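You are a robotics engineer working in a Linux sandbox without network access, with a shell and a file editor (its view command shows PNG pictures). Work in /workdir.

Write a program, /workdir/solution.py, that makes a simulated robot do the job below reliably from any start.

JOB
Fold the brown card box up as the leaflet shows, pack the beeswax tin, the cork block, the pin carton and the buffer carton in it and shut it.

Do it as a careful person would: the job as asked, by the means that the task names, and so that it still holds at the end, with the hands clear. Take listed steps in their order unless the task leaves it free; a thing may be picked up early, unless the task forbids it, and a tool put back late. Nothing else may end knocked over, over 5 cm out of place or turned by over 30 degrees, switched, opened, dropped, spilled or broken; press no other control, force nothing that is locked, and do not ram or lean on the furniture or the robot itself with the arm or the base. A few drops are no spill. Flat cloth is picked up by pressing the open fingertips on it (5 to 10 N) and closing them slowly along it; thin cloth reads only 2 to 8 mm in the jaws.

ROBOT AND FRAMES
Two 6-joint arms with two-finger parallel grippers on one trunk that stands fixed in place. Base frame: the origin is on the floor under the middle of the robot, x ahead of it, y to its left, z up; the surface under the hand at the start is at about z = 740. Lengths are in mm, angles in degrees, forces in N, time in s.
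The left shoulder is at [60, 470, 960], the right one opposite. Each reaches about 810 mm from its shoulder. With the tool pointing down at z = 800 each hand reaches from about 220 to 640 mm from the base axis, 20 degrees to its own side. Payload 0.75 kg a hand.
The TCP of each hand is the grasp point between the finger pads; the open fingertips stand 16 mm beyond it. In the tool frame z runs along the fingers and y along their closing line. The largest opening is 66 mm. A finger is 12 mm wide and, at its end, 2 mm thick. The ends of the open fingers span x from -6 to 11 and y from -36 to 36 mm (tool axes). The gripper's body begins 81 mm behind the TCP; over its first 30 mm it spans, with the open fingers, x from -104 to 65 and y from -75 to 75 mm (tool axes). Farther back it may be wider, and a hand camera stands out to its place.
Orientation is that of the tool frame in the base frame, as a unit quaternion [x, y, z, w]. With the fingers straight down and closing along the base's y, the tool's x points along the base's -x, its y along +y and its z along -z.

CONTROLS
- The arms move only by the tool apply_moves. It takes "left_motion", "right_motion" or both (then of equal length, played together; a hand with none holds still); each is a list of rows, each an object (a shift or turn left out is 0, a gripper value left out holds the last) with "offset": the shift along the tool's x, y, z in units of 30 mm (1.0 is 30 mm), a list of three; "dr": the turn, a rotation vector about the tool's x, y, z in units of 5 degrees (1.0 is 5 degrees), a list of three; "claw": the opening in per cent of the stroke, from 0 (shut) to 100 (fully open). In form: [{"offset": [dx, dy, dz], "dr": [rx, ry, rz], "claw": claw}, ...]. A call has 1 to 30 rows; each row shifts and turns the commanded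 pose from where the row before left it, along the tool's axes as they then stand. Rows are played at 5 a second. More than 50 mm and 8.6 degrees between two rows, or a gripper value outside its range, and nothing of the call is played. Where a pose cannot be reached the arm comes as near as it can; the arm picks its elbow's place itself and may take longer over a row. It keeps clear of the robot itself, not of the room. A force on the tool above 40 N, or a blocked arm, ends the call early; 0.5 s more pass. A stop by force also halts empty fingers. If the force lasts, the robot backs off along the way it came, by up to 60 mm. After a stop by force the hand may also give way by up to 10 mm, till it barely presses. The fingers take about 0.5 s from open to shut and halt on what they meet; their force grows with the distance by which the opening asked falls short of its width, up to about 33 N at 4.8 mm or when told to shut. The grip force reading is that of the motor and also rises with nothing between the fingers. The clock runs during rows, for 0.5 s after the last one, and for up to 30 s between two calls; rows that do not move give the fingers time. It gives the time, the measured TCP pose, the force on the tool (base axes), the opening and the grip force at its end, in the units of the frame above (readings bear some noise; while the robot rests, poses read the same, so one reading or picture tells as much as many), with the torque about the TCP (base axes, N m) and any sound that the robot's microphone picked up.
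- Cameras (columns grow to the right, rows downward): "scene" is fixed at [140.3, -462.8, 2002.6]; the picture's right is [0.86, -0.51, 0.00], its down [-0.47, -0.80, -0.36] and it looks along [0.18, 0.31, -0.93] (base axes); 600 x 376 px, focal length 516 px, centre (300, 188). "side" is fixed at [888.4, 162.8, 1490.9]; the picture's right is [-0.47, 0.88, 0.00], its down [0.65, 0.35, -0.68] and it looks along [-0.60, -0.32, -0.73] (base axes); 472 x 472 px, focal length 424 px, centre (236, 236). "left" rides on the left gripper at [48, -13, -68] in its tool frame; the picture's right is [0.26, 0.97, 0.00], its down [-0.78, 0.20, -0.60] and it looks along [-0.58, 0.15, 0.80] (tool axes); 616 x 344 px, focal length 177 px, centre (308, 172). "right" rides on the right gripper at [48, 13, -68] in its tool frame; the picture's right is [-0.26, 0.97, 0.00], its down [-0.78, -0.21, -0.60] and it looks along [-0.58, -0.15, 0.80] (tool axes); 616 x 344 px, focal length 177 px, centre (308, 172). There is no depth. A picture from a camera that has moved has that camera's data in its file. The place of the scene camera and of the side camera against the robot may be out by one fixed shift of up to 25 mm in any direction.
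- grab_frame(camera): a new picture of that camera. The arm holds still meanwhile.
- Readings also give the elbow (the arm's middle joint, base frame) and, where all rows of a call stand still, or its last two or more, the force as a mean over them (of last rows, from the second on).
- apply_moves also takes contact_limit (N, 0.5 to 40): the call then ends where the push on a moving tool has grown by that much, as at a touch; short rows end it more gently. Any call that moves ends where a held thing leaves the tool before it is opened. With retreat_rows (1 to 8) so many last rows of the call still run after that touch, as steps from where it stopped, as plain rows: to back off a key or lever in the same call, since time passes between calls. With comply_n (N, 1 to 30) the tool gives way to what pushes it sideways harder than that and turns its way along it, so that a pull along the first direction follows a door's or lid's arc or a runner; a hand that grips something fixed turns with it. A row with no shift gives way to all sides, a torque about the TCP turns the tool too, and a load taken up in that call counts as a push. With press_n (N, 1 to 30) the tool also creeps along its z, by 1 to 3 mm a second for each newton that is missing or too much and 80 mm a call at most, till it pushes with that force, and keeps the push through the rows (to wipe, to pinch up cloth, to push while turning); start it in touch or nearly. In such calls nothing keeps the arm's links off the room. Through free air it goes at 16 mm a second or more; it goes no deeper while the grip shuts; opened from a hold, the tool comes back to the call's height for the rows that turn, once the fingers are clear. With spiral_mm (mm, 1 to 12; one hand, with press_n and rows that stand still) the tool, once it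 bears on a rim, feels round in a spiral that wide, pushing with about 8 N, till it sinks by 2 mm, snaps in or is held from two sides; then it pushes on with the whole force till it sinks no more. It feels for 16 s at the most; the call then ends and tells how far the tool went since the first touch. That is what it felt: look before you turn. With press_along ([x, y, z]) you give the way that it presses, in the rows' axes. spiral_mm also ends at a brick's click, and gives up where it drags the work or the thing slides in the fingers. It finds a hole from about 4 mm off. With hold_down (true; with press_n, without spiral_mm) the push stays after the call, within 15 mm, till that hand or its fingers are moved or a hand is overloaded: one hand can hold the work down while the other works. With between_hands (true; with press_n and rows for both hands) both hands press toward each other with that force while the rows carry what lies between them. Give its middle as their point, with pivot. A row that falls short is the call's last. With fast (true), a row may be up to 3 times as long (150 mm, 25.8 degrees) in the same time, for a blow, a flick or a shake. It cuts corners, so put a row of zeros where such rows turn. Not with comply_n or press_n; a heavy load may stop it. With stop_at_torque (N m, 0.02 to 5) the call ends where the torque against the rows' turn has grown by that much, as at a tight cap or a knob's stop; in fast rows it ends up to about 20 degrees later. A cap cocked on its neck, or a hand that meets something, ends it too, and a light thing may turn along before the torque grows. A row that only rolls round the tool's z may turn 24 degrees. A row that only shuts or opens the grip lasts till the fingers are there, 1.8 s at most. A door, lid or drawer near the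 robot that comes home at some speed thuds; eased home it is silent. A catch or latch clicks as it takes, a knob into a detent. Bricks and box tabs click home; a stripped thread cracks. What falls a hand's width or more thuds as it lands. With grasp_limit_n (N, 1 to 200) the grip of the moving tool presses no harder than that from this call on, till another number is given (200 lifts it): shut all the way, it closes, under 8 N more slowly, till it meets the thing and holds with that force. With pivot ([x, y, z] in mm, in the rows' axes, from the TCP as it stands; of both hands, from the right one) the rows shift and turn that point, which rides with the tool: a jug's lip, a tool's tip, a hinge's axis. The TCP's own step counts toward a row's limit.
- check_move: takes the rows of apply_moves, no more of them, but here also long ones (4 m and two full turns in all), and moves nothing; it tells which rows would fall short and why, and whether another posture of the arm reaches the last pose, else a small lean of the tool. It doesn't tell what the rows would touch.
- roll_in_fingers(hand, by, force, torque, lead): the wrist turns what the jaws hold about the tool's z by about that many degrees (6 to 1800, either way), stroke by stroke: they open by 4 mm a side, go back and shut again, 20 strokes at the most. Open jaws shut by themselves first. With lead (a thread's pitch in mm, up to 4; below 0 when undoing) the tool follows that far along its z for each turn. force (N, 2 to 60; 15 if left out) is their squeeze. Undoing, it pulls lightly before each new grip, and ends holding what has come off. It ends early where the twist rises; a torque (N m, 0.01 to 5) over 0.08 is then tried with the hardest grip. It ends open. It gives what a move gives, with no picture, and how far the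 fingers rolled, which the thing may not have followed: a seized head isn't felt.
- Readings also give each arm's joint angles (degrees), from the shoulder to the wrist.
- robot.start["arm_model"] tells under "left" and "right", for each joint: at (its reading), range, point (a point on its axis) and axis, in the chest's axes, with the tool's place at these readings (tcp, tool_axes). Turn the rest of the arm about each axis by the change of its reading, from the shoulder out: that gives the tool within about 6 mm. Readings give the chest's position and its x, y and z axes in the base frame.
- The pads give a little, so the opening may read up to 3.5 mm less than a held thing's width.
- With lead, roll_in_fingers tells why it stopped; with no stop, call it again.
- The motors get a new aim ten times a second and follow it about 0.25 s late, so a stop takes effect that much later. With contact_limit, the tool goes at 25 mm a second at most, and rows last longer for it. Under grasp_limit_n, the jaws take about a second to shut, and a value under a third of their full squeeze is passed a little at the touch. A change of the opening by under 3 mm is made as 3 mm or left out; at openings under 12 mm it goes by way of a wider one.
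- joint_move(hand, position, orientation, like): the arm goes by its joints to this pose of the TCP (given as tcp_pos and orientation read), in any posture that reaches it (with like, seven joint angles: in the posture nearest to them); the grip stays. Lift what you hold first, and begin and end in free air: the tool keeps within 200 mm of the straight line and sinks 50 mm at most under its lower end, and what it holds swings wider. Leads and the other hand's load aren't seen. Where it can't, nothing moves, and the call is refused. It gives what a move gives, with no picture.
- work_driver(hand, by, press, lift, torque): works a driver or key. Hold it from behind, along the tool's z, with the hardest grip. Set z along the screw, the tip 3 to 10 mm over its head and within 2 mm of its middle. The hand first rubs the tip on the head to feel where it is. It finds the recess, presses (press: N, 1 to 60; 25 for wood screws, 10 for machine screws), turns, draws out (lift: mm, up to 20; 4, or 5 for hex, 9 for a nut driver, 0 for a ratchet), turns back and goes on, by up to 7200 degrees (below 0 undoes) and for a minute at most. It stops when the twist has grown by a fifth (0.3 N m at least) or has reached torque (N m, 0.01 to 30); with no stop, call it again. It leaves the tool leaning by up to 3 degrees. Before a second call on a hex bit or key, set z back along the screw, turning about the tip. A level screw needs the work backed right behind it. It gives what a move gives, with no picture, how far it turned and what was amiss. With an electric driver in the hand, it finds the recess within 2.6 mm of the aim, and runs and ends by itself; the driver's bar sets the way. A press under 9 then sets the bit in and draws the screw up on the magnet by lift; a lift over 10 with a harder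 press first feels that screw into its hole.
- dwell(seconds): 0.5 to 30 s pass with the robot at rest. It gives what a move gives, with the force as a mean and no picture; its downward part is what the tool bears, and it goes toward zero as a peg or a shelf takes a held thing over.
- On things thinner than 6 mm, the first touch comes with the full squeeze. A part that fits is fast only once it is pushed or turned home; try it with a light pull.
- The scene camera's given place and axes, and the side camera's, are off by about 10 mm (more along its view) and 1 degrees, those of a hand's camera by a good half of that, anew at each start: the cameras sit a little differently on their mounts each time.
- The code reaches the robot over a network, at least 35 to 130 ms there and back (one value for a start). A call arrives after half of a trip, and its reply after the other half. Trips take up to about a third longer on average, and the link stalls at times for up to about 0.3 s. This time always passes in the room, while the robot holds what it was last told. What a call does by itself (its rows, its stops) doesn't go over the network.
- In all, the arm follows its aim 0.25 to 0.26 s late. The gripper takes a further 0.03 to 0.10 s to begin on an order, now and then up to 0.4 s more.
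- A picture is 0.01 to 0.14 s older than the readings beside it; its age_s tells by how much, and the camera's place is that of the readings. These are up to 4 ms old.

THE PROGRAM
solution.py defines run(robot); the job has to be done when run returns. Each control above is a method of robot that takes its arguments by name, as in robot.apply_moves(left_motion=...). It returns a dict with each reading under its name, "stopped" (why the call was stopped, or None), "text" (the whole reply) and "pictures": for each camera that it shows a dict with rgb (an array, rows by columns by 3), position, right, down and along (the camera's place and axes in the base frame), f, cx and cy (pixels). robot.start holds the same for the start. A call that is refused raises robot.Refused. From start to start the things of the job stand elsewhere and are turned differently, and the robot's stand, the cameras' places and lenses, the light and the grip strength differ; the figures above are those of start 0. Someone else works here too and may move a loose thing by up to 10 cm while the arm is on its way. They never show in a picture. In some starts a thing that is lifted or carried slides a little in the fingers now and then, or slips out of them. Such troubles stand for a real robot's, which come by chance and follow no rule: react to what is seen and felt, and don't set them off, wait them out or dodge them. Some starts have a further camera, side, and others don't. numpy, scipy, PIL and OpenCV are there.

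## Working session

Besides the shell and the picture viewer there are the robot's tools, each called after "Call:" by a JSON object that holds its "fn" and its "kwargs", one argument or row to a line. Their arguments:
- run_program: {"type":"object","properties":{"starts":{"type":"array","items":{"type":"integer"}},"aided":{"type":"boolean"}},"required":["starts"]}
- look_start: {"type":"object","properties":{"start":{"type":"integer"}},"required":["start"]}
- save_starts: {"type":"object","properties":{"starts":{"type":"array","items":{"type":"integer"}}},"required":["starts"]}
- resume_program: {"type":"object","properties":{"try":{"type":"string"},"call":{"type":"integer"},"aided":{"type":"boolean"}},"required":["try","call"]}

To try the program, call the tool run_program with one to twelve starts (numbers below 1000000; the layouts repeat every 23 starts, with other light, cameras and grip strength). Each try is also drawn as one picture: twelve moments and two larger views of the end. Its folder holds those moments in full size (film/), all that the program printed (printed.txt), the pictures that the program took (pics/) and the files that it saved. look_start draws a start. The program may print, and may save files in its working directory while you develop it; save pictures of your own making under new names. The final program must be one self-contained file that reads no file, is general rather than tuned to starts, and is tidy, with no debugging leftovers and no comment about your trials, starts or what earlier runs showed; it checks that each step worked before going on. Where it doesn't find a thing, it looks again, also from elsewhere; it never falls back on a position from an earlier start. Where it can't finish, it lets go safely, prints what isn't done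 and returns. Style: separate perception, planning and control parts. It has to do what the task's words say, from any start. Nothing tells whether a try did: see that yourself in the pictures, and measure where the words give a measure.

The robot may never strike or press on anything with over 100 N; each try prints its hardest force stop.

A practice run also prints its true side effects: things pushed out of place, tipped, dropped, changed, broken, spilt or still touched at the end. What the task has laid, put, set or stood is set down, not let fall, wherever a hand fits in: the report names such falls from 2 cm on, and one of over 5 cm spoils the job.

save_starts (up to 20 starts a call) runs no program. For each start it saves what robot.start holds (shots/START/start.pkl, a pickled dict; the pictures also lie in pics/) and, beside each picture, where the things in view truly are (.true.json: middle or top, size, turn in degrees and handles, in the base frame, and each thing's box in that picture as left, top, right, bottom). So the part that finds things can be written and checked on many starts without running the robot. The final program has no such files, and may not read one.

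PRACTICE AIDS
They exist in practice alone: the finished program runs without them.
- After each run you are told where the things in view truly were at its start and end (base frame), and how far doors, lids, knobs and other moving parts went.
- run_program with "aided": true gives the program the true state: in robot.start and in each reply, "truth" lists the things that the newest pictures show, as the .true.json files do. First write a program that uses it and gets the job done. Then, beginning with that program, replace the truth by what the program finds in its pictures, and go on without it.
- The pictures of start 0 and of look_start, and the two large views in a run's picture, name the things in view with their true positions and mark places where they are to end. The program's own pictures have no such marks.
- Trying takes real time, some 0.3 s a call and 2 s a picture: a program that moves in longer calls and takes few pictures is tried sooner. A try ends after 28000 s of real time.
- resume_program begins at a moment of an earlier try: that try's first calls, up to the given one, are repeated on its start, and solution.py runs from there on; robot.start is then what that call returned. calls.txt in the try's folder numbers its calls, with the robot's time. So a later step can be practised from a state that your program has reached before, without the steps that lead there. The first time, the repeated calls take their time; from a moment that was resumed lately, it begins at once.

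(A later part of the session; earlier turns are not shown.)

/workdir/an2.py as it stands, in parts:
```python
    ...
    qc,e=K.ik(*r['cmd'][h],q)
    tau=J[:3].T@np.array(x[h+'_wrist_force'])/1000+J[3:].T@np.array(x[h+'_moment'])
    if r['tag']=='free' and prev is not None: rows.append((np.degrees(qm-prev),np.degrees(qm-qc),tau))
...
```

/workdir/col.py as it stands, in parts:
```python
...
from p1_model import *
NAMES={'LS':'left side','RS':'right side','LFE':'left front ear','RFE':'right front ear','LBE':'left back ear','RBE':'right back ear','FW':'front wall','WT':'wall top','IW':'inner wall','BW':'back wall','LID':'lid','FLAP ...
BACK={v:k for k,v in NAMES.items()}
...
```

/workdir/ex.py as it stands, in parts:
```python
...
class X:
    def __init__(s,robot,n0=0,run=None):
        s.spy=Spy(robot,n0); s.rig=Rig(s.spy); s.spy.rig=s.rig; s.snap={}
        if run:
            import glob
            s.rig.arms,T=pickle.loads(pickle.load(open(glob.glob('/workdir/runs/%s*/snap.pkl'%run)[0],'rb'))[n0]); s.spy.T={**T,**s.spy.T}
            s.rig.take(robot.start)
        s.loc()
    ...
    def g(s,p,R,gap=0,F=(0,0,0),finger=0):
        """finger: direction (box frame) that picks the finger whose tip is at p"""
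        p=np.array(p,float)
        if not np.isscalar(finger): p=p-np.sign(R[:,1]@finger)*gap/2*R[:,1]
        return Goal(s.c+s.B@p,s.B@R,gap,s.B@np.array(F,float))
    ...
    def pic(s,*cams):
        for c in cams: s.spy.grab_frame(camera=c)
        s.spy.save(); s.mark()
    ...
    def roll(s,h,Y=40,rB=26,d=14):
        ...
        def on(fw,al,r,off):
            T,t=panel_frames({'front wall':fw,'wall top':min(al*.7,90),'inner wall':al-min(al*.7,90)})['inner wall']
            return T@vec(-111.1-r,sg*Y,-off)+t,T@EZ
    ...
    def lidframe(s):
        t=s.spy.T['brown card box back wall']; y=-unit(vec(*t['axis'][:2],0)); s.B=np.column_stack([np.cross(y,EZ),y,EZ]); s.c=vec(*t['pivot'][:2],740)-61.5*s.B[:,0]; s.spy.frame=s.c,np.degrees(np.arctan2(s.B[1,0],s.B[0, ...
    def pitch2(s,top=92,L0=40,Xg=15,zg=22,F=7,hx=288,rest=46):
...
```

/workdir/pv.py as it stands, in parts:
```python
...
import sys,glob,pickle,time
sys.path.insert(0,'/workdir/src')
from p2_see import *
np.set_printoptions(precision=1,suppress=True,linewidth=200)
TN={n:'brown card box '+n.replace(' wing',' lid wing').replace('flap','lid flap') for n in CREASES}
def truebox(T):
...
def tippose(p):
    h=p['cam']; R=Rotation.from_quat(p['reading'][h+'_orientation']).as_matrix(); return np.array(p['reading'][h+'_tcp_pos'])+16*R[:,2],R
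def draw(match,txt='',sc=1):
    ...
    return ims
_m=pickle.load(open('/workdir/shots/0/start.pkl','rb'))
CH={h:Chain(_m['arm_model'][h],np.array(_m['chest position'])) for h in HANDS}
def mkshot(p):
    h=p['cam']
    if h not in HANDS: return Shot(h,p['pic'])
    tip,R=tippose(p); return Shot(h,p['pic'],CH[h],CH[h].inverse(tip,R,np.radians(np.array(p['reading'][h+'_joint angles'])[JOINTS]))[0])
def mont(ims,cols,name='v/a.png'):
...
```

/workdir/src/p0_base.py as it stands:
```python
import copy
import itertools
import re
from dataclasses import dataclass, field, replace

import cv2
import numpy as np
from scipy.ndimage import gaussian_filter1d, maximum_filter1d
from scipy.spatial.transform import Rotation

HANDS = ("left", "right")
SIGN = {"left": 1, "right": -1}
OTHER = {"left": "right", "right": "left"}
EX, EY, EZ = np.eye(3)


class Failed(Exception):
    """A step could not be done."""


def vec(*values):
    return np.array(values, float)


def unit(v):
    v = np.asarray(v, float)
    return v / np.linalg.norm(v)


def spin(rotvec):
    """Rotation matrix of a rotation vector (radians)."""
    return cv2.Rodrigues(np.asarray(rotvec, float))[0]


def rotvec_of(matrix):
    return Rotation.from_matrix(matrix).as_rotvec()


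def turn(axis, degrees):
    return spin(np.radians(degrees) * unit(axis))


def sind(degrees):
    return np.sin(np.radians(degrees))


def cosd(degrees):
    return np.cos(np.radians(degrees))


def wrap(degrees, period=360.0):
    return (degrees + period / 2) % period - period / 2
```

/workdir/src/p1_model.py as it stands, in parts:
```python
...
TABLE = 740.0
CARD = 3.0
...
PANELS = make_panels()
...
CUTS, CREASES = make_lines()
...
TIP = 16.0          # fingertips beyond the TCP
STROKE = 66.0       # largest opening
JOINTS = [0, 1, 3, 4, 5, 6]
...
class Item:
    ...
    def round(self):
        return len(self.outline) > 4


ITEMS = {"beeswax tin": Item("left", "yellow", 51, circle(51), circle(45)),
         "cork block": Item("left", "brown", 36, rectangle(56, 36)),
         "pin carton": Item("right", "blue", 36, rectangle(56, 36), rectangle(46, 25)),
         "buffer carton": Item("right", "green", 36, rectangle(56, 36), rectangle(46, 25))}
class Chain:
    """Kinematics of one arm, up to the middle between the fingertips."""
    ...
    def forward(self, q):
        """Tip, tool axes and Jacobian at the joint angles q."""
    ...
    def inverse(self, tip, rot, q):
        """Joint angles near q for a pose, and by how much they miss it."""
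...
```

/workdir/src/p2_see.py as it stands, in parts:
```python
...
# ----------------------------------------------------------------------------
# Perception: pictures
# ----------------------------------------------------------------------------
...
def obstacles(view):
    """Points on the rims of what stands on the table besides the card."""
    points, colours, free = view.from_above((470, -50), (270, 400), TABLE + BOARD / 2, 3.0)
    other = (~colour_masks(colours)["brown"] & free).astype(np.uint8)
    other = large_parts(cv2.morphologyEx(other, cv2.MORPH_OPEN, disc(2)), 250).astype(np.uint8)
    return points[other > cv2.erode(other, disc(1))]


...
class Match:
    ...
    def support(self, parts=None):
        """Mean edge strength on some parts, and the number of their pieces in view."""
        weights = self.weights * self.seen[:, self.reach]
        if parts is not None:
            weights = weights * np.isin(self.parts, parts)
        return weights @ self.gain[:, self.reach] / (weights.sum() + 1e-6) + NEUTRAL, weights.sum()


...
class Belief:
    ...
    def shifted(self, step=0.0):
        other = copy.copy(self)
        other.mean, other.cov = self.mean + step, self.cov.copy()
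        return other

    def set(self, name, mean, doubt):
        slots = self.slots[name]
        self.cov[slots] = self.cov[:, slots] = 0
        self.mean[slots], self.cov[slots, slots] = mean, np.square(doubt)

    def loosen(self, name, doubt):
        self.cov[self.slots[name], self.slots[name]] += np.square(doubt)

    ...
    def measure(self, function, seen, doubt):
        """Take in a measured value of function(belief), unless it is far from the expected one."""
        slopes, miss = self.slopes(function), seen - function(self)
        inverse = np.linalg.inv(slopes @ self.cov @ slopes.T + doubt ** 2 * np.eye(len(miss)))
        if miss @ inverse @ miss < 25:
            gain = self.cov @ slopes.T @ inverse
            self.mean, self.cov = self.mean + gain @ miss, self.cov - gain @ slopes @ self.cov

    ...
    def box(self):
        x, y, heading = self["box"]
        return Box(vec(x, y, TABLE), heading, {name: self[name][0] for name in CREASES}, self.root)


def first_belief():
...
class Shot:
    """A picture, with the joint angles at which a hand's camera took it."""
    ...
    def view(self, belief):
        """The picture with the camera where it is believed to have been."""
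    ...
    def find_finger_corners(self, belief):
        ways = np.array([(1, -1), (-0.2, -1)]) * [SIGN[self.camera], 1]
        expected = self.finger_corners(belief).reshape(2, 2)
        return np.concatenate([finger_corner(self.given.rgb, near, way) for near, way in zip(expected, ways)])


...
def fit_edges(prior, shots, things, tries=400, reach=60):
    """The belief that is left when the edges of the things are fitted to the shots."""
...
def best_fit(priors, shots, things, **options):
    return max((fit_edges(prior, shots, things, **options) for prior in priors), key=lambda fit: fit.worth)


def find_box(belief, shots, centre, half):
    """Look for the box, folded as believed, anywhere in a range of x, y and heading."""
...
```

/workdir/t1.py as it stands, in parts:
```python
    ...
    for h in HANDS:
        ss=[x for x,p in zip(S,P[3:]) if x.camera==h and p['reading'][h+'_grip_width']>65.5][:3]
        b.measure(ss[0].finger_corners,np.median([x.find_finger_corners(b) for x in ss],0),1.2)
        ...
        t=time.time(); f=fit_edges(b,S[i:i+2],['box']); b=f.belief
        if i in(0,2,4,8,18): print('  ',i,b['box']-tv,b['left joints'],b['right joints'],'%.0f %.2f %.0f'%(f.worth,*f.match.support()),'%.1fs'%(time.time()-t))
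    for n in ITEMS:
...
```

```bash
cd /workdir && mkdir -p old && cp -r src old/src1 && cp ex.py dv.py old/ && cat > src/p3_control.py <<'E'
from p2_see import *

# ----------------------------------------------------------------------------
# Control
# ----------------------------------------------------------------------------

STIFFNESS = vec(66, 300, 250, 50, 50, 20)                   # N m / rad
FRICTION = np.radians([0.10, 0.10, 0.42, 0.15, 0.24, 0.17])  # lag of a moving joint
SAG = np.radians([0.0, 0.05, 0.45, 0.0, 0.0, 0.0])          # rest beyond the command
FRICTION_BY_REACH = np.radians([0, 1.55, 0, 0, 0, 0]) / 1000  # more of both for each mm
SAG_BY_REACH = np.radians([0, 2.1, 0, 0, 0, 0]) / 1000


@dataclass
class Goal:
    """Where the middle between the fingertips is to be, and how it is to push."""
    tip: np.ndarray
    rot: np.ndarray
    gap: float = 0.0
    force: np.ndarray = field(default_factory=lambda: np.zeros(3))

    def moved(self, shift):
        return replace(self, tip=self.tip + shift)

    def pushing(self, force):
        return replace(self, force=force * np.ones(3))

    def opened(self, gap):
        return replace(self, gap=gap)

    def toward(self, other, part):
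        swing = rotvec_of(other.rot @ self.rot.T)
        return Goal(self.tip + part * (other.tip - self.tip), spin(part * swing) @ self.rot,
                    self.gap + part * (other.gap - self.gap),
                    self.force + part * (other.force - self.force))


class Arm:
    """One soft arm: turns goals into rows, allowing for sag, friction and give."""

    def __init__(self, hand, reading):
        self.hand = hand
        self.chain = Chain(reading["arm_model"][hand], np.array(reading["chest position"]))
        self.offsets = np.zeros(6)  # true joint angles less those read
        self.sag = SAG.copy()
        self.slip = np.zeros(6)     # the way each joint last moved, -1 to 1
        self.read(reading)
        self.restart()

    def read(self, reading):
        rot = Rotation.from_quat(reading[self.hand + "_orientation"]).as_matrix()
        tip = np.array(reading[self.hand + "_tcp_pos"]) + TIP * rot[:, 2]
        near = np.radians(np.array(reading[self.hand + "_joint angles"])[JOINTS])
        self.q = self.chain.inverse(tip, rot, near)[0]
        self.tip, self.rot = self.pose(self.q)
        self.gap = reading[self.hand + "_grip_width"]
        self.push = -np.array(reading[self.hand + "_wrist_force"])

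    def restart(self):
        """Take the pose as read for the command, as the robot does after a stop."""
        self.command = self.tcp_at(self.q - self.droop(self.q))
        self.adrift = True
        self.aim = self.q.copy()
        self.goal = Goal(self.tip, self.rot, self.gap if self.gap > 3.5 else 0.0)

    def calibrate(self, offsets):
        self.offsets = offsets
        self.tip, self.rot = self.pose(self.q)
        self.goal = Goal(*self.pose(self.aim), self.goal.gap, self.goal.force)

    def pose(self, q):
        return self.chain.forward(q + self.offsets)[:2]

    def tcp_at(self, q):
        tip, rot, _ = self.chain.forward(q)
        return tip - TIP * rot[:, 2], rot

    def joints_for(self, goal, near):
        q, miss = self.chain.inverse(goal.tip, goal.rot, near + self.offsets)
        if miss > 3:
            raise Failed(f"the {self.hand} hand cannot reach {np.round(goal.tip)}")
        return q - self.offsets

    def glide(self, *goals):
        """Goals along straight lines in the joints, through the given ones."""
        path, q, gap = [], self.aim, self.goal.gap
        for goal in goals:
            end = self.joints_for(goal, self.chain.rest)
            count = int(np.degrees(np.abs(end - q).max()) / 6) + 1
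            for part in np.arange(1, count + 1) / count:
                path.append(Goal(*self.pose(q + part * (end - q)), gap + part * (goal.gap - gap)))
            q, gap = end, goal.gap
        return path

    def steps(self, goal, step, swing):
        angle = np.degrees(np.linalg.norm(rotvec_of(goal.rot @ self.goal.rot.T)))
        return int(np.ceil(max(np.linalg.norm(goal.tip - self.goal.tip) / step, angle / swing,
                               np.linalg.norm(goal.force - self.goal.force) / 6, 1e-3)))

    def command_for(self, goal):
        """Command that brings the arm on to a goal close to the last one."""
        q = self.joints_for(goal, self.aim)
        lever = self.chain.forward(q)[2][:3].T / 1000 / STIFFNESS[:, None]
        motion = q - self.aim + 0.3 * lever @ (goal.force - self.goal.force)
        self.slip = np.clip(self.slip + motion / np.radians(0.08), -1, 1)
        self.aim, self.goal = q, goal
        lag = (FRICTION + self.reach(q) * FRICTION_BY_REACH) * self.slip
        return self.tcp_at(q - self.droop(q) + lag + lever @ goal.force)

    def reach(self, q):
        """Lever of the gripper's weight about the shoulder."""
        _, rot, jac = self.chain.forward(q)
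        return abs(jac[2, 1] - np.cross(jac[3:, 1], 130 * rot[:, 2])[2])

    def droop(self, q):
        return self.sag + self.reach(q) * SAG_BY_REACH

    def way_to(self, command):
        """Shift and turn, in the units of a row, from the last command to this one."""
        position, rot = self.command
        return (rot.T @ (command[0] - position) / 30,
                np.degrees(rotvec_of(rot.T @ command[1])) / 5)

    def row(self, command, part, gap):
        """A row that goes the given part of the way to a command."""
        offset, swing = (np.round(part * v, 2) for v in self.way_to(command))
        position, rot = self.command
        self.command = position + rot @ offset * 30, rot @ spin(np.radians(swing * 5))
        return {"offset": offset.tolist(), "dr": swing.tolist(),
                "claw": float(np.clip(100 * gap / STROKE, 0, 100))}

    def adopt(self):
        """Make the place where the tip has come to bear its goal."""
        self.goal = replace(self.goal, tip=self.tip)
        self.aim = self.joints_for(self.goal, self.aim)
        return self.goal

    def learn_sag(self):
        """In free air, whatever is left of the miss is sag."""
        self.sag += 0.6 * (self.q - self.aim)


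class Rig:
    """Both arms and the cameras. Paths are goals, or lists of them, by hand."""

    def __init__(self, robot):
        self.robot = robot
        self.reading = robot.start
        self.arms = {hand: Arm(hand, robot.start) for hand in HANDS}
        self.clicks = 0

    def __getitem__(self, hand):
        return self.arms[hand]

    def take(self, reading):
        self.reading = reading
        self.clicks += sum(line.count("click") for line in reading["text"].split("\n") if "heard" in line)
        for arm in self.arms.values():
            arm.read(reading)

    def shot(self, camera):
        picture = self.robot.grab_frame(camera=camera)["pictures"][camera]
        if camera in HANDS:
            return Shot(camera, picture, self[camera].chain, self[camera].q)
        return Shot(camera, picture)

    def wait(self, seconds):
        self.take(self.robot.dwell(seconds=seconds))

    def anchor(self, hand):
        """In free air, make the robot's command a known one again."""
        arm = self[hand]
        command = arm.tcp_at(arm.aim - arm.droop(arm.aim) + arm.sag - SAG)
        try:
            self.take(self.robot.joint_move(
                hand=hand, position=command[0].tolist(),
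                orientation=Rotation.from_matrix(command[1]).as_quat().tolist(),
                like=np.insert(np.degrees(arm.aim), 2, 0.0).tolist()))
        except self.robot.Refused:
            return
        arm.command, arm.sag, arm.adrift = command, SAG.copy(), False

    def move(self, paths, step=35.0, swing=6.5, rest=0, carrying=False, **options):
        """Play paths in rows of at most so many mm and degrees, and rest for some rows."""
        paths = {h: p if isinstance(p, list) else [p] for h, p in paths.items()}
        stages = [{hand: path[min(i, len(path) - 1)] for hand, path in paths.items()}
                  for i in range(max(map(len, paths.values())))]
        for _ in range(5):
            held = {hand: arm.goal for hand, arm in self.arms.items() if arm.goal.force.any()}
            left, why = self.play(stages, step, swing, rest, options)
            if not left:
                return
            if carrying or "left the tool" not in why:
                break
            stages = [{**held, **stage} for stage in left]
        raise Failed(why)

    def play(self, stages, step, swing, rest, options):
        """Gives the stages that a stop has left unplayed, and its reason."""
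        rows, stage_of_row = {hand: [] for hand in stages[0]}, []
        arms = {hand: copy.copy(self[hand]) for hand in rows}
        for i, ends in enumerate(stages + rest * stages[-1:]):
            starts = {hand: arms[hand].goal for hand in ends}
            count = max(arms[hand].steps(end, step, swing) for hand, end in ends.items())
            for k in range(1, count + 1):
                added = add_rows(rows, arms, {h: starts[h].toward(ends[h], k / count) for h in ends})
                stage_of_row += added * [min(i, len(stages) - 1)]
        for hand, arm in arms.items():
            vars(self[hand]).update(vars(arm))
        for i in range(0, len(stage_of_row), 30):
            self.take(self.robot.apply_moves(**{hand + "_motion": rows[hand][i:i + 30] for hand in rows}, **options))
            text = self.reading["text"]
            if self.reading["stopped"] or "out of reach" in text:
                for arm in self.arms.values():
                    arm.restart()
                row = re.search(r"row (\d+)", text)
                return (stages[stage_of_row[i + (int(row[1]) - 1 if row else 0)]:],
                        self.reading["stopped"] or "a pose was out of reach")
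        return [], None

    def place(self, paths, within=2.5, **options):
        """Move through free air and settle on the last goal."""
        self.move(paths, **options)
        for last in (False, False, True):
            for hand in paths:
                self[hand].learn_sag()
            paths = {h: self[h].goal for h in paths if np.linalg.norm(self[h].tip - self[h].goal.tip) > within}
            if last or not paths:
                break
            self.move(paths)

    def travel(self, goals, **options):
        """Glide through free air; a hand's goal may be a list of goals to pass."""
        self.place({hand: self[hand].glide(*(goal if isinstance(goal, list) else [goal]))
                    for hand, goal in goals.items()}, **{"within": 8.0, **options})


def add_rows(rows, arms, goals):
    """Add as many rows as it takes to command the goals."""
    ends = {hand: arms[hand].command_for(goal) for hand, goal in goals.items()}
    longest = max(np.linalg.norm(v) for hand in goals for v in arms[hand].way_to(ends[hand]))
    count = int(longest / 1.6) + 1
    for left in range(count, 0, -1):
        for hand, end in ends.items():
            rows[hand].append(arms[hand].row(end, 1 / left, goals[hand].gap))
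    return count
E
cat > src/p4_plan.py <<'E'
from p3_control import *

# ----------------------------------------------------------------------------
# Planning: poses and places. A place is an x, a y and a heading on the table.
# ----------------------------------------------------------------------------

USUAL_SITE = vec(340, -40, 0)


def tool(lean_x, lean_y, closing):
    """Tool axes for fingers that point down, but by some degrees toward +X and +Y."""
    z = unit([np.tan(np.radians(lean_x)), np.tan(np.radians(lean_y)), -1])
    y = unit(closing - z * (z @ closing))
    return np.column_stack([np.cross(y, z), y, z])


def goal_at(place, point, rot, gap=0.0, force=(0, 0, 0), finger=None):
    """A goal given in the frame of a place. With finger, the tip on that side is at the point."""
    frame, point = turn(EZ, place[2]), np.array(point, float)
    if finger is not None:
        point -= np.sign(rot[:, 1] @ finger) * gap / 2 * rot[:, 1]
    return Goal(vec(place[0], place[1], TABLE) + frame @ point, frame @ rot, gap, frame @ np.array(force, float))


def ray(degrees, level=EX):
    """The direction that is so many degrees up from a level one."""
    return cosd(degrees) * level + sind(degrees) * EZ


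def sweep(start, end, step):
    """Values after the start, up to the end, at most a step apart."""
    return np.linspace(start, end, int(abs(end - start) / step) + 2)[1:]


def both(function):
    return {hand: function(hand) for hand in HANDS}


class Room:
    """Where the flat blank can lie without touching anything else on the table."""

    def __init__(self, obstacles):
        self.tree = cKDTree(np.vstack([obstacles[:, :2], [(2000, 0)]]))
        self.outline = np.vstack([np.linspace(start, end, 6) for _, start, end, _ in CUTS])
        self.finger_spots = np.array([(0, 172), (0, -172)])

    def clearance(self, place, points):
        return self.tree.query(points @ turn(EZ, place[2])[:2, :2].T + place[:2])[0].min()

    def site(self):
        """The place for the work: within easy reach, and with room for the fingers."""
        def cost(place):
            tight = max(14 - self.clearance(place, self.outline), 0)
            cramped = max(14 - self.clearance(place, self.finger_spots), 0)
            return tight ** 2 + cramped ** 2 + np.sum(((place - USUAL_SITE) / vec(3, 20, 2)) ** 2)
        return min(map(np.array, itertools.product(range(328, 341, 3), range(-130, 31, 5), range(-6, 7, 2))), key=cost)

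    def way(self, start, end):
        """Places to slide the blank through."""
        def through(middle):
            return np.vstack([np.linspace(start, middle, 5)[1:], np.linspace(middle, end, 5)[1:]])

        def cost(detour):
            places = through((start + end) / 2 + detour)
            return (sum(max(12 - self.clearance(place, self.outline), 0) ** 2 for place in places)
                    + np.sum((detour / vec(20, 20, 8)) ** 2))
        detours = map(np.array, itertools.product((-20, 0, 20), (-30, -15, 0, 15, 30), (-8, 0, 8)))
        return through((start + end) / 2 + min(detours, key=cost))


# ----------------------------------------------------------------------------
# Planning: looking
# ----------------------------------------------------------------------------

GOOD_FIT = 0.45


class Lookout:
    """Takes the hands where they see well, and keeps the belief up to date."""

    def __init__(self, rig):
        self.rig = rig
        self.belief = first_belief()

    @property
    def place(self):
        return self.belief["box"]

    def angle(self, crease):
        return self.belief[crease][0]

    def accept(self, fit):
        self.belief = fit.belief
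        for hand in HANDS:
            self.rig[hand].calibrate(np.radians(self.belief[hand + " joints"]))

    def park(self):
        """Take both arms out of the scene camera's view."""
        self.rig.travel(both(lambda h: Goal(vec(260, SIGN[h] * 680, 1000),
                                            turn(EZ, SIGN[h] * 35) @ tool(0, 0, EY), STROKE)), within=30)

    def hover(self):
        """Take both hands to where their cameras see the whole box."""
        x = self.place[0] + (120 if self.belief.root == "lid" else 20)
        middle = (np.clip(x, 320, 440), np.clip(self.place[1], -130, 30), 0)
        self.rig.travel(both(lambda h: goal_at(middle, (0, SIGN[h] * 140, 175),
                                               tool(0, -15 * SIGN[h], SIGN[h] * EX), STROKE)))
        for hand in HANDS:
            if self.rig[hand].adrift:
                self.rig.anchor(hand)

    def hand_shots(self):
        return [self.rig.shot(hand) for hand in HANDS]

    def expecting(self, outcome, drift):
        """The belief after an outcome: a place, a root panel or angles of creases."""
        belief = self.belief.shifted()
        belief.loosen("box", drift)
        for name in CREASES:
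            belief.loosen(name, 0.7 if self.angle(name) < 8 else 3.0)
        for name, value in outcome.items():
            if name == "root":
                belief.root = value
            else:
                belief.set(name, value, drift if name == "box" else min(3 + value / 6, 7))
        return belief

    def survey(self, *outcomes, drift=(4, 4, 2)):
        """Find the box again, and which of some outcomes a step has had."""
        priors = [self.expecting(outcome, drift) for outcome in outcomes or [{}]]
        self.belief = priors[0]
        self.hover()
        shots = self.hand_shots()
        fit = best_fit(priors, shots, ["box"])
        if fit.match.support()[0] < GOOD_FIT:
            fit = self.search(priors, shots)
        self.accept(fit)

    def search(self, priors, shots):
        """Look for the box far round where it was expected."""
        def widely(shots):
            return max((find_box(prior, shots, prior["box"], (100, 100, 24)) for prior in priors),
                       key=lambda fit: fit.worth)
        fit = widely(shots)
        if fit.match.support()[0] < GOOD_FIT:
            self.park()
            self.belief = widely([self.rig.shot("scene")]).belief
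            self.hover()
            fit = fit_edges(self.expecting({}, (6, 6, 2)), self.hand_shots(), ["box"])
        if fit.match.support()[0] < GOOD_FIT - 0.04:
            raise Failed("the box cannot be made out")
        return fit

    def first_look(self):
        """Find the blank and what stands round it, and where each camera sees its fingertips."""
        self.park()
        scene = self.rig.shot("scene")
        self.accept(find_box(self.belief, [scene], (330, -70, 0), (100, 100, 36)))
        self.hover()
        shots = self.hand_shots()
        self.mind_fingers(shots)
        self.accept(fit_edges(self.expecting({}, (1, 1, 0.5)), shots, ["box"], tries=1500))
        self.scene = scene

    def mind_fingers(self, shots):
        for shot in shots:
            self.belief.measure(shot.finger_corners, shot.find_finger_corners(self.belief), 2.0)

    def calibrate(self):
        """Look at the blank in the postures of the work, to learn the arms' true angles."""
        for x, lean_x, lean_y in ((0, 0, 12), (-15, -40, 0), (30, 35, 0)):
            self.rig.travel(both(lambda h: goal_at(self.place, (x, SIGN[h] * 115, 75),
                                                   tool(lean_x, -SIGN[h] * lean_y, EY), STROKE)))
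            shots = self.hand_shots()
            if lean_x <= 0:
                self.mind_fingers(shots)
            fit = fit_edges(self.belief, shots, ["box"], tries=1000)
            if fit.match.support()[0] >= GOOD_FIT:
                self.accept(fit)


# ----------------------------------------------------------------------------
# Planning: the steps of the job
# ----------------------------------------------------------------------------

SETTING_TIME = 30       # that a fold is held, so that the card takes a set


class Job:
    def __init__(self, robot):
        self.rig = Rig(robot)
        self.eyes = Lookout(self.rig)
        self.site = USUAL_SITE

    def goal(self, *args, **options):
        return goal_at(self.eyes.place, *args, **options)

    def along(self, *vector):
        return turn(EZ, self.eyes.place[2]) @ np.ravel(vector)

    def lift(self, *hands, height=90):
        """Stop pushing and go straight up."""
        goals = {hand: self.rig[hand].goal.pushing(0) for hand in hands}
        self.rig.move({h: [g, g.moved(max(TABLE + height - g.tip[2], 0) * EZ)] for h, g in goals.items()})

    def hold_down(self, hand, x, y, newtons, meanwhile):
        """Press the box on the table with shut fingertips, while the other hand gets ready."""
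        spot = self.goal((x, SIGN[hand] * y, CARD), tool(0, -22 * SIGN[hand], EY))
        self.rig.travel({hand: spot.moved(85 * EZ), OTHER[hand]: meanwhile})
        self.rig.place({hand: spot.moved(8 * EZ)}, within=4)
        self.rig.move({hand: [spot, spot.pushing(-newtons * EZ)]}, step=4)

    def get_ready(self):
        self.eyes.first_look()
        self.room = Room(obstacles(self.eyes.scene.view(self.eyes.belief)))
        self.site = self.room.site()

    def slide_blank(self):
        """Press on the blank with both hands and slide it to the site."""
        places = [self.eyes.place, *self.room.way(self.eyes.place, self.site)]

        def spot(hand, place):
            return goal_at(place, (70, SIGN[hand] * 85, CARD), tool(0, -18 * SIGN[hand], EY))

        def path(hand):
            spots = [spot(hand, place) for place in places]
            return [b.pushing(3 * unit(b.tip - a.tip) - 9 * EZ) for a, b in zip(spots, spots[1:])]

        self.rig.travel(both(lambda h: spot(h, places[0]).moved(60 * EZ)))
        self.rig.place(both(lambda h: spot(h, places[0]).moved(14 * EZ)), within=4)
        self.rig.move(both(lambda h: spot(h, places[0]).pushing(-9 * EZ)), step=4)
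        self.rig.move(both(path), step=10, swing=3)
        self.lift(*HANDS)
        self.eyes.survey({"box": self.site}, {}, drift=(7, 7, 3))

    def fold_up(self, hand, name, x, peak):
        """Fold a panel that lies flat on the table up and over, with the face of one finger."""
        rig, arm, holder = self.rig, self.rig[hand], OTHER[hand]
        out, hinge = SIGN[hand] * EY, vec(x, PANELS[name].hinge[1], CARD / 2)
        length = np.abs(PANELS[name].outline[:, 1]).max() - abs(hinge[1])

        def at(angle, radius, force=(0, 0, 0)):
            lean = np.interp(angle, [50, 100], [10, 28])
            point = hinge + radius * ray(angle, out) - CARD / 2 * ray(angle + 90, out)
            return self.goal(point, tool(0, -SIGN[hand] * lean, EY), STROKE, force, finger=out)

        def lifting(angle):
            bend = np.interp(angle, [0, 8, 45, 90, 170], [0, 110, 150, 150, 170]) / length
            squeeze = np.interp(angle, [0, 12, 30, 60, 75], [13, 13, 8, 2, 0])
            radius = length - np.interp(angle, [55, 80], [0, 9])
            return at(angle, radius, bend * ray(angle + 90, out) - squeeze * ray(angle, out))

        self.hold_down(holder, x, 45, 25, at(0, length + 8).moved(70 * EZ))
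        holding = rig[holder].goal
        rig.place({hand: at(0, length + 8).moved(7 * EZ)})
        rig.move({hand: at(0, length + 8, -5 * EZ)}, step=3)
        rig.move({hand: at(0, length, -5 * EZ - 3 * out)}, step=2)
        rig.move({hand: at(0, length, -3 * EZ - 13 * out), holder: holding.pushing(holding.force + self.along(5 * out))})
        miss = (arm.tip - arm.goal.tip) * [1, 1, 0]
        rig.move({hand: [lifting(a).moved(miss) for a in sweep(0, 12, 4)]}, step=3)
        rig.move({hand: [lifting(a).moved(miss) for a in sweep(12, 30, 6)]}, step=4)
        if (arm.goal.tip - arm.tip) @ self.along(out) < 14:
            rig.move({hand: [lifting(a).moved(miss) for a in sweep(30, 90, 8)], holder: holding}, step=6)
            rig.move({hand: [lifting(a).moved(miss) for a in sweep(90, peak, 8)]}, step=6)
            rig.wait(SETTING_TIME)
            rig.move({hand: [at(a, length - 9) for a in sweep(peak, 60, 20)]}, step=12)
        self.lift(hand, holder)

    def fold_side(self, hand):
        name = hand + " side"
        self.fold_up(hand, name, 0, 127)
        self.eyes.survey({name: 78}, {name: 25}, {name: 2})

    def steps(self):
        angle = self.eyes.angle
        yield "find the blank", self.get_ready, None
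        yield "slide the blank", self.slide_blank, lambda: (np.abs(self.eyes.place - self.site) < (7, 10, 3)).all()
        yield "calibrate", self.eyes.calibrate, None
        for hand in HANDS:
            yield f"fold the {hand} side up", partial(self.fold_side, hand), lambda: angle(hand + " side") > 65

    def attempt(self, name, action, done):
        if done is None:
            return action()
        for _ in range(4):
            if done():
                return
            action()
        if not done():
            raise Failed(f"could not {name}")
E
sed -i 's/^import re$/import re/; s/^from dataclasses import dataclass, field, replace$/from dataclasses import dataclass, field, replace\nfrom functools import partial/; s/^from scipy.spatial.transform/from scipy.spatial import cKDTree\nfrom scipy.spatial.transform/' src/p0_base.py; head -14 src/p0_base.py
cat > dv.py <<'E'
"""development harness: logs every call"""
import sys,pickle,os,inspect,glob,traceback,time
sys.path.insert(0,'/workdir/src')
from p4_plan import *
import p4_plan
np.set_printoptions(precision=1,suppress=True,linewidth=200)
SHORT={'left side':'LS','right side':'RS','left front ear':'LFE','right front ear':'RFE','left back ear':'LBE','right back ear':'RBE','front wall':'FW','wall top':'WT','inner wall':'IW','back wall':'BW','lid':'LID','flap':'FLAP','left wing':'LW','right wing':'RW'}
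TN={n:'brown card box '+n.replace(' wing',' lid wing').replace('flap','lid flap') for n in CREASES}
_log=open('log.txt','w')
def log(*a):
    _log.write(' '.join(str(x) for x in a)+'\n'); _log.flush()
def f(v,n=0): return '('+','.join('%.*f'%(n,x) for x in v).replace('-0,','0,')+')'
def trueplace(T):
    b=T.get('brown card box')
    if not b: return None
    if b['tilt']>20 and TN['back wall'] in T:
        t=T[TN['back wall']]; y=-unit(vec(*t['axis'][:2],0)); x=np.cross(y,EZ); return vec(*(vec(*t['pivot'][:2])-61.5*x[:2]),np.degrees(np.arctan2(x[1],x[0])))
    return vec(*b['centre'][:2],wrap(b['yaw']+90,180))
class Spy:
    def __init__(s,robot,n0=0):
        s.r=robot; s.start=dict(robot.start); s.Refused=robot.Refused; s.n=n0; s.T={}; s.job=None; s.old={}; s.npic=0
        if 'arm_model' not in s.start: s.start['arm_model']=pickle.load(open('/workdir/shots/0/start.pkl','rb'))['arm_model']
        s.upd(s.start)
    def upd(s,r): s.T.update({t['name']:t for t in r.get('truth',[])})
    def state(s):
        new={}; b=s.T.get('brown card box')
        if b: new['box']='%.0f,%.0f,%.0f'%tuple(trueplace(s.T))+('/t%g'%b['tilt'] if b['tilt'] else '')
        for k,v in SHORT.items():
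            if TN[k] in s.T: new[v]=round(s.T[TN[k]]['now'])
        for k in ITEMS:
            if k in s.T: t=s.T[k]; new[k.split()[0]]='%g,%g,%g/y%g'%(*t['centre'],t['yaw'])+('/t%g'%t['tilt'] if t['tilt'] else '')
        ch={k:v for k,v in new.items() if (abs(s.old.get(k,0)-v)>1 if isinstance(v,int) else s.old.get(k)!=v)}
        s.old.update(ch); return ' '.join('%s=%s'%kv for kv in ch.items())
    def __getattr__(s,name):
        fn=getattr(s.r,name)
        def call(**kw):
            fr=[x for x in inspect.stack(0) if x.filename.endswith('p4_plan.py')]; tag='%s:%d'%(fr[0].function[:9],fr[0].lineno) if fr else ''
            try: r=fn(**kw)
            except s.Refused as e: log('REFUSED',tag,str(e)[:150]); raise
            s.n+=1; s.upd(r); o='#%d %s'%(s.n,tag)
            open('text.txt','a').write('#%d %s\n'%(s.n,r['text']))
            if name=='grab_frame': o+=' pic '+kw['camera']
            else:
                pl=s.job.eyes.place; B=turn(EZ,-pl[2]); c=vec(pl[0],pl[1],740)
                for h in HANDS:
                    if h+'_motion' in kw or kw.get('hand')==h:
                        a=copy.copy(s.job.rig[h]); a.read(r)
                        o+=' %s%s e%s P%s%s'%(h[0].upper(),f(B@(a.tip-c),1),f(B@(a.tip-a.goal.tip),1),f(B@a.push),'' if a.gap>64.5 or a.gap<.5 else ' w%.1f'%a.gap)
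                o+=' '+' '.join(l for l in r['text'].split('\n') if l and not l.startswith(('left_','right_','left joints','right joints','time','chest','stops so','stopped')))[:200]
            log(o,'|',s.state(),(r['stopped'] or '')[:160])
            return r
        return call
def develop(robot,resume=None,upto=None,extra=None):
    """resume=(run folder prefix, call number)"""
    spy=Spy(robot,resume[1] if resume else 0); job=Job(spy); spy.job=job; snaps={}; first=0; fits=[]
    if resume:
        first,arms,eyes,rest,T=pickle.loads(pickle.load(open(glob.glob('/workdir/runs/%s*/snap.pkl'%resume[0])[0],'rb'))[resume[1]])
        job.rig.arms=arms; vars(job.eyes).update(eyes); vars(job).update(rest); spy.T={**T,**spy.T}; job.rig.take(robot.start)
    accept=Lookout.accept; shot=Rig.shot; shots=[]
    def shot2(self,camera):
        x=shot(self,camera); g=x.given; shots.append(dict(n=spy.n,cam=camera,q=x.q,T=dict(spy.T),pic=dict(rgb=g.rgb,position=g.position,right=g.axes[:,0],down=g.axes[:,1],along=g.axes[:,2],f=g.f,cx=g.centre[0]+.5,cy=g.centre[1]+.5))); return x
    def accept2(self,fit):
        accept(self,fit); b=self.belief; tp=trueplace(spy.T)
        log('  FIT %.0f %.2f %.0f'%(fit.worth,*fit.match.support()),b.root,f(b['box']),'' if tp is None else 'off'+f(b['box']-tp,1),' '.join('%s=%.0f(%+.0f)'%(v,b[k][0],b[k][0]-spy.T.get(TN[k],{}).get('now',0)) for k,v in SHORT.items() if abs(b[k][0])>4 or abs(spy.T.get(TN[k],{}).get('now',0))>4),
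            ' '.join('%s%s'%(k.split()[0],f(b[k]-np.r_[spy.T[k]['centre'][:2],b[k][2]-wrap(b[k][2]-spy.T[k]['yaw'],180),spy.T[k]['centre'][2]+9],1)) for k in ITEMS if k in fit.match.parts and k in spy.T))
        fits.append((spy.n,b))
    Lookout.accept=accept2; Rig.shot=shot2; t0=time.time()
    try:
        for i,(name,action,done) in enumerate(job.steps()):
            if i<first: continue
            snaps[spy.n]=pickle.dumps((i,job.rig.arms,{k:v for k,v in vars(job.eyes).items() if k!='rig'},{k:v for k,v in vars(job).items() if k not in('rig','eyes')},spy.T))
            log('==',i,name,'@',spy.n,'t=%.0f real=%.0f'%(job.rig.reading['time'],time.time()-t0),f(job.site) if i==1 else '')
            if upto is not None and i>=upto: break
            job.attempt(name,action,done)
        else: log('== DONE @',spy.n)
        if extra: extra(job)
    except Failed as e: log('== FAILED',e)
    except Exception: log('== CRASH',traceback.format_exc())
    finally: pickle.dump(snaps,open('snap.pkl','wb')); pickle.dump((shots,fits),open('shots.pkl','wb'))
E
cat > solution.py <<'E'
import sys; sys.path.insert(0,'/workdir')
from dv import *
def run(robot): develop(robot)
E
cat > L <<'E'
#!/bin/bash
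# usage: L [run prefix] [from step] [to step]
d=$(ls -d /workdir/runs/${1:-}* | tail -1); awk -v a=${2:-0} -v b=${3:-99} '/^== [0-9]/{k=$2} k>=a&&k<=b' $d/log.txt | grep -v " pic [a-z]* | *$\|hover:.*| *$"
E
cat > S <<'E'
#!/bin/bash
# summary of all starts of a run
for d in /workdir/runs/$1*; do echo "##### $(basename $d)"; grep -h "${2:-^==\|FIT\|REFUSED\|stop\|reach}" $d/log.txt | cut -c1-${3:-220}; done
E
chmod +x S; python -c "import dv" ; rm -f log.txt
```

```text
import copy
import itertools
import re
from dataclasses import dataclass, field, replace
from functools import partial

import cv2
import numpy as np
from scipy.ndimage import gaussian_filter1d, maximum_filter1d
from scipy.spatial import cKDTree
from scipy.spatial.transform import Rotation

HANDS = ("left", "right")
SIGN = {"left": 1, "right": -1}
```

Call:
{"fn": "run_program", "kwargs": {
  "starts": [18,13],
  "aided": true
}}

```text
start 18: the program ran to its end; ended at 299 s after 109 calls; force stops 0; side effects: none; picture: runs/069_start18/film.png
truly, at the start (base frame, mm): brown card box middle [319.0, -54.0, 741.0], turned -85.0 degrees; beeswax tin middle [325.0, 183.0, 758.0], turned 134.0 degrees; brown card box inside top [321.0, -54.0, 743.0], turned -85.0 degrees; cork block middle [385.0, 240.0, 758.0], turned 142.0 degrees; pin carton middle [312.0, -390.0, 758.0], turned 54.0 degrees; buffer carton middle [384.0, -433.0, 758.0], turned 65.0 degrees; brown card box left side middle [308.0, 74.0, 741.0], turned to 0.0 degrees (shut 90.0, open 0.0); brown card box left back ear middle [391.0, 80.0, 741.0], turned to 0.0 degrees (shut 90.0, open 0.0); brown card box left front ear middle [223.0, 67.0, 741.0], turned to -0.0 degrees (shut 90.0, open 0.0); finish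 goods board middle [360.0, 216.0, 744.0], turned 134.0 degrees; brown card box right side middle [330.0, -182.0, 741.0], turned to 0.0 degrees (shut 90.0, open 0.0); brown card box left lid wing middle [473.0, 77.0, 741.0], turned to 0.0 degrees (shut 90.0, open 0.0); brown card box back wall middle [402.0, -47.0, 741.0], turned to -0.0 degrees (shut 90.0, open 0.0); brown card box right back ear middle [412.0, -174.0, 741.0], turned to 0.0 degrees (shut 90.0, open 0.0); brown card box right front ear middle [245.0, -188.0, 741.0], turned to -0.0 degrees (shut 90.0, open 0.0); brown card box front wall middle [236.0, -61.0, 741.0], turned to -0.0 degrees (shut 90.0, open 0.0)
truly, at the end (base frame, mm): brown card box middle [344.0, -72.0, 741.0], turned -88.0 degrees; beeswax tin middle [325.0, 183.0, 758.0], turned 134.0 degrees; brown card box inside top [346.0, -72.0, 743.0], turned -88.0 degrees; cork block middle [385.0, 240.0, 758.0], turned 142.0 degrees; pin carton middle [312.0, -390.0, 758.0], turned 54.0 degrees; buffer carton middle [384.0, -433.0, 758.0], turned 65.0 degrees; brown card box right side middle [347.0, -182.0, 763.0], turned to 78.5 degrees (shut 90.0, open 0.0); brown card box left side middle [341.0, 39.0, 763.0], turned to 78.4 degrees (shut 90.0, open 0.0); brown card box right back ear middle [430.0, -180.0, 762.0], turned to 0.0 degrees (shut 90.0, open 0.0); brown card box left back ear middle [423.0, 41.0, 762.0], turned to 0.0 degrees (shut 90.0, open 0.0); brown card box right front ear middle [262.0, -185.0, 763.0], turned to -0.0 degrees (shut 90.0, open 0.0); brown card box left front ear middle [256.0, 37.0, 763.0], turned to -0.0 degrees (shut 90.0, open 0.0); finish goods board middle [360.0, 216.0, 744.0], turned 134.0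 degrees; brown card box right lid wing middle [511.0, -185.0, 742.0], turned to 0.1 degrees (shut 90.0, open 0.0); brown card box left lid wing middle [505.0, 51.0, 742.0], turned to 0.0 degrees (shut 90.0, open 0.0); brown card box back wall middle [427.0, -69.0, 742.0], turned to 0.0 degrees (shut 90.0, open 0.0)
truly, parts that move: brown card box left side turns from 90 (shut) to 0 (open) degrees: 0 at the start, 0 to 132.4 on the way, 78.4 at the end; brown card box left back ear turns from 90 (shut) to 0 (open) degrees: 0 at the start, 0 to 0.3 on the way, 0 at the end; brown card box left front ear turns from 90 (shut) to 0 (open) degrees: -0 at the start, -0 to -0 on the way, -0 at the end; brown card box right side turns from 90 (shut) to 0 (open) degrees: 0 at the start, 0 to 132.2 on the way, 78.5 at the end; brown card box left lid wing turns from 90 (shut) to 0 (open) degrees: 0 at the start, 0 to 0 on the way, 0 at the end; brown card box back wall turns from 90 (shut) to 0 (open) degrees: -0 at the start, -0 to 0.2 on the way, 0 at the end; brown card box right back ear turns from 90 (shut) to 0 (open) degrees: 0 at the start, 0 to 0.3 on the way, 0 at the end; brown card box right front ear turns from 90 (shut) to 0 (open) degrees: -0 at the start, -0 to -0 on the way, -0 at the end

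start 13: the program ran to its end; ended at 275 s after 110 calls; force stops 0; side effects: none; picture: runs/069_start13/film.png
truly, at the start (base frame, mm): brown card box middle [313.0, -140.0, 742.0], turned -60.0 degrees; beeswax tin middle [459.0, 142.0, 758.0], turned -103.0 degrees; brown card box inside top [314.0, -139.0, 743.0], turned -60.0 degrees; cork block middle [378.0, 161.0, 758.0], turned -95.0 degrees; pin carton middle [290.0, -377.0, 758.0], turned 73.0 degrees; buffer carton middle [371.0, -395.0, 758.0], turned 84.0 degrees; brown card box left back ear middle [321.0, 12.0, 742.0], turned to 0.0 degrees (shut 90.0, open 0.0); brown card box left side middle [249.0, -29.0, 742.0], turned to -0.0 degrees (shut 90.0, open 0.0); brown card box left lid wing middle [397.0, 43.0, 741.0], turned to 0.0 degrees (shut 90.0, open 0.0); spare goods board middle [337.0, -388.0, 745.0], turned 78.0 degrees; brown card box right front ear middle [302.0, -294.0, 741.0], turned to -0.0 degrees (shut 90.0, open 0.0); brown card box left front ear middle [175.0, -71.0, 742.0], turned to -0.0 degrees (shut 90.0, open 0.0); finish goods board middle [412.0, 153.0, 744.0], turned -103.0 degrees; brown card box back wall middle [385.0, -99.0, 742.0], turned to -0.0 degrees (shut 90.0, open 0.0); brown card box right side middle [376.0, -252.0, 742.0], turned to -0.0 degrees (shut 90.0, open 0.0); brown card box lid middle [453.0, -60.0, 742.0], turned to -0.0 degrees (shut 90.0, open 0.0)
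truly, at the end (base frame, mm): brown card box middle [348.0, -83.0, 742.0], turned -87.0 degrees; beeswax tin middle [459.0, 142.0, 758.0], turned -103.0 degrees; brown card box inside top [349.0, -83.0, 743.0], turned -87.0 degrees; cork block middle [378.0, 161.0, 758.0], turned -95.0 degrees; pin carton middle [289.0, -378.0, 758.0], turned 73.0 degrees; buffer carton middle [370.0, -395.0, 758.0], turned 84.0 degrees; brown card box right side middle [354.0, -195.0, 763.0], turned to 76.9 degrees (shut 90.0, open 0.0); brown card box left side middle [341.0, 37.0, 758.0], turned to 49.2 degrees (shut 90.0, open 0.0); brown card box left back ear middle [423.0, 41.0, 758.0], turned to 0.4 degrees (shut 90.0, open 0.0); brown card box right back ear middle [436.0, -190.0, 762.0], turned to 0.3 degrees (shut 90.0, open 0.0); brown card box right front ear middle [269.0, -199.0, 762.0], turned to 0.0 degrees (shut 90.0, open 0.0); brown card box left front ear middle [256.0, 32.0, 758.0], turned to 0.0 degrees (shut 90.0, open 0.0); finish goods board middle [412.0, 153.0, 744.0], turned -103.0 degrees; brown card box left lid wing middle [505.0, 43.0, 742.0], turned to 0.2 degrees (shut 90.0, open 0.0); brown card box back wall middle [431.0, -79.0, 742.0], turned to 0.0 degrees (shut 90.0, open 0.0); spare goods board middle [336.0, -388.0, 744.0], turned 78.0 degrees
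truly, parts that move: brown card box left back ear turns from 90 (shut) to 0 (open) degrees: 0 at the start, 0 to 0.5 on the way, 0.4 at the end; brown card box left side turns from 90 (shut) to 0 (open) degrees: -0 at the start, -0 to 99.3 on the way, 49.2 at the end; brown card box left lid wing turns from 90 (shut) to 0 (open) degrees: 0 at the start, 0 to 0.2 on the way, 0.2 at the end; brown card box right front ear turns from 90 (shut) to 0 (open) degrees: -0 at the start, -0.1 to -0 on the way, 0 at the end; brown card box left front ear turns from 90 (shut) to 0 (open) degrees: -0 at the start, -0 to 0.1 on the way, 0 at the end; brown card box back wall turns from 90 (shut) to 0 (open) degrees: -0 at the start, -0 to 0.2 on the way, 0 at the end; brown card box right side turns from 90 (shut) to 0 (open) degrees: -0 at the start, -0 to 129.6 on the way, 76.9 at the end; brown card box lid turns from 90 (shut) to 0 (open) degrees: -0 at the start, -0 to -0 on the way, -0 at the end
```

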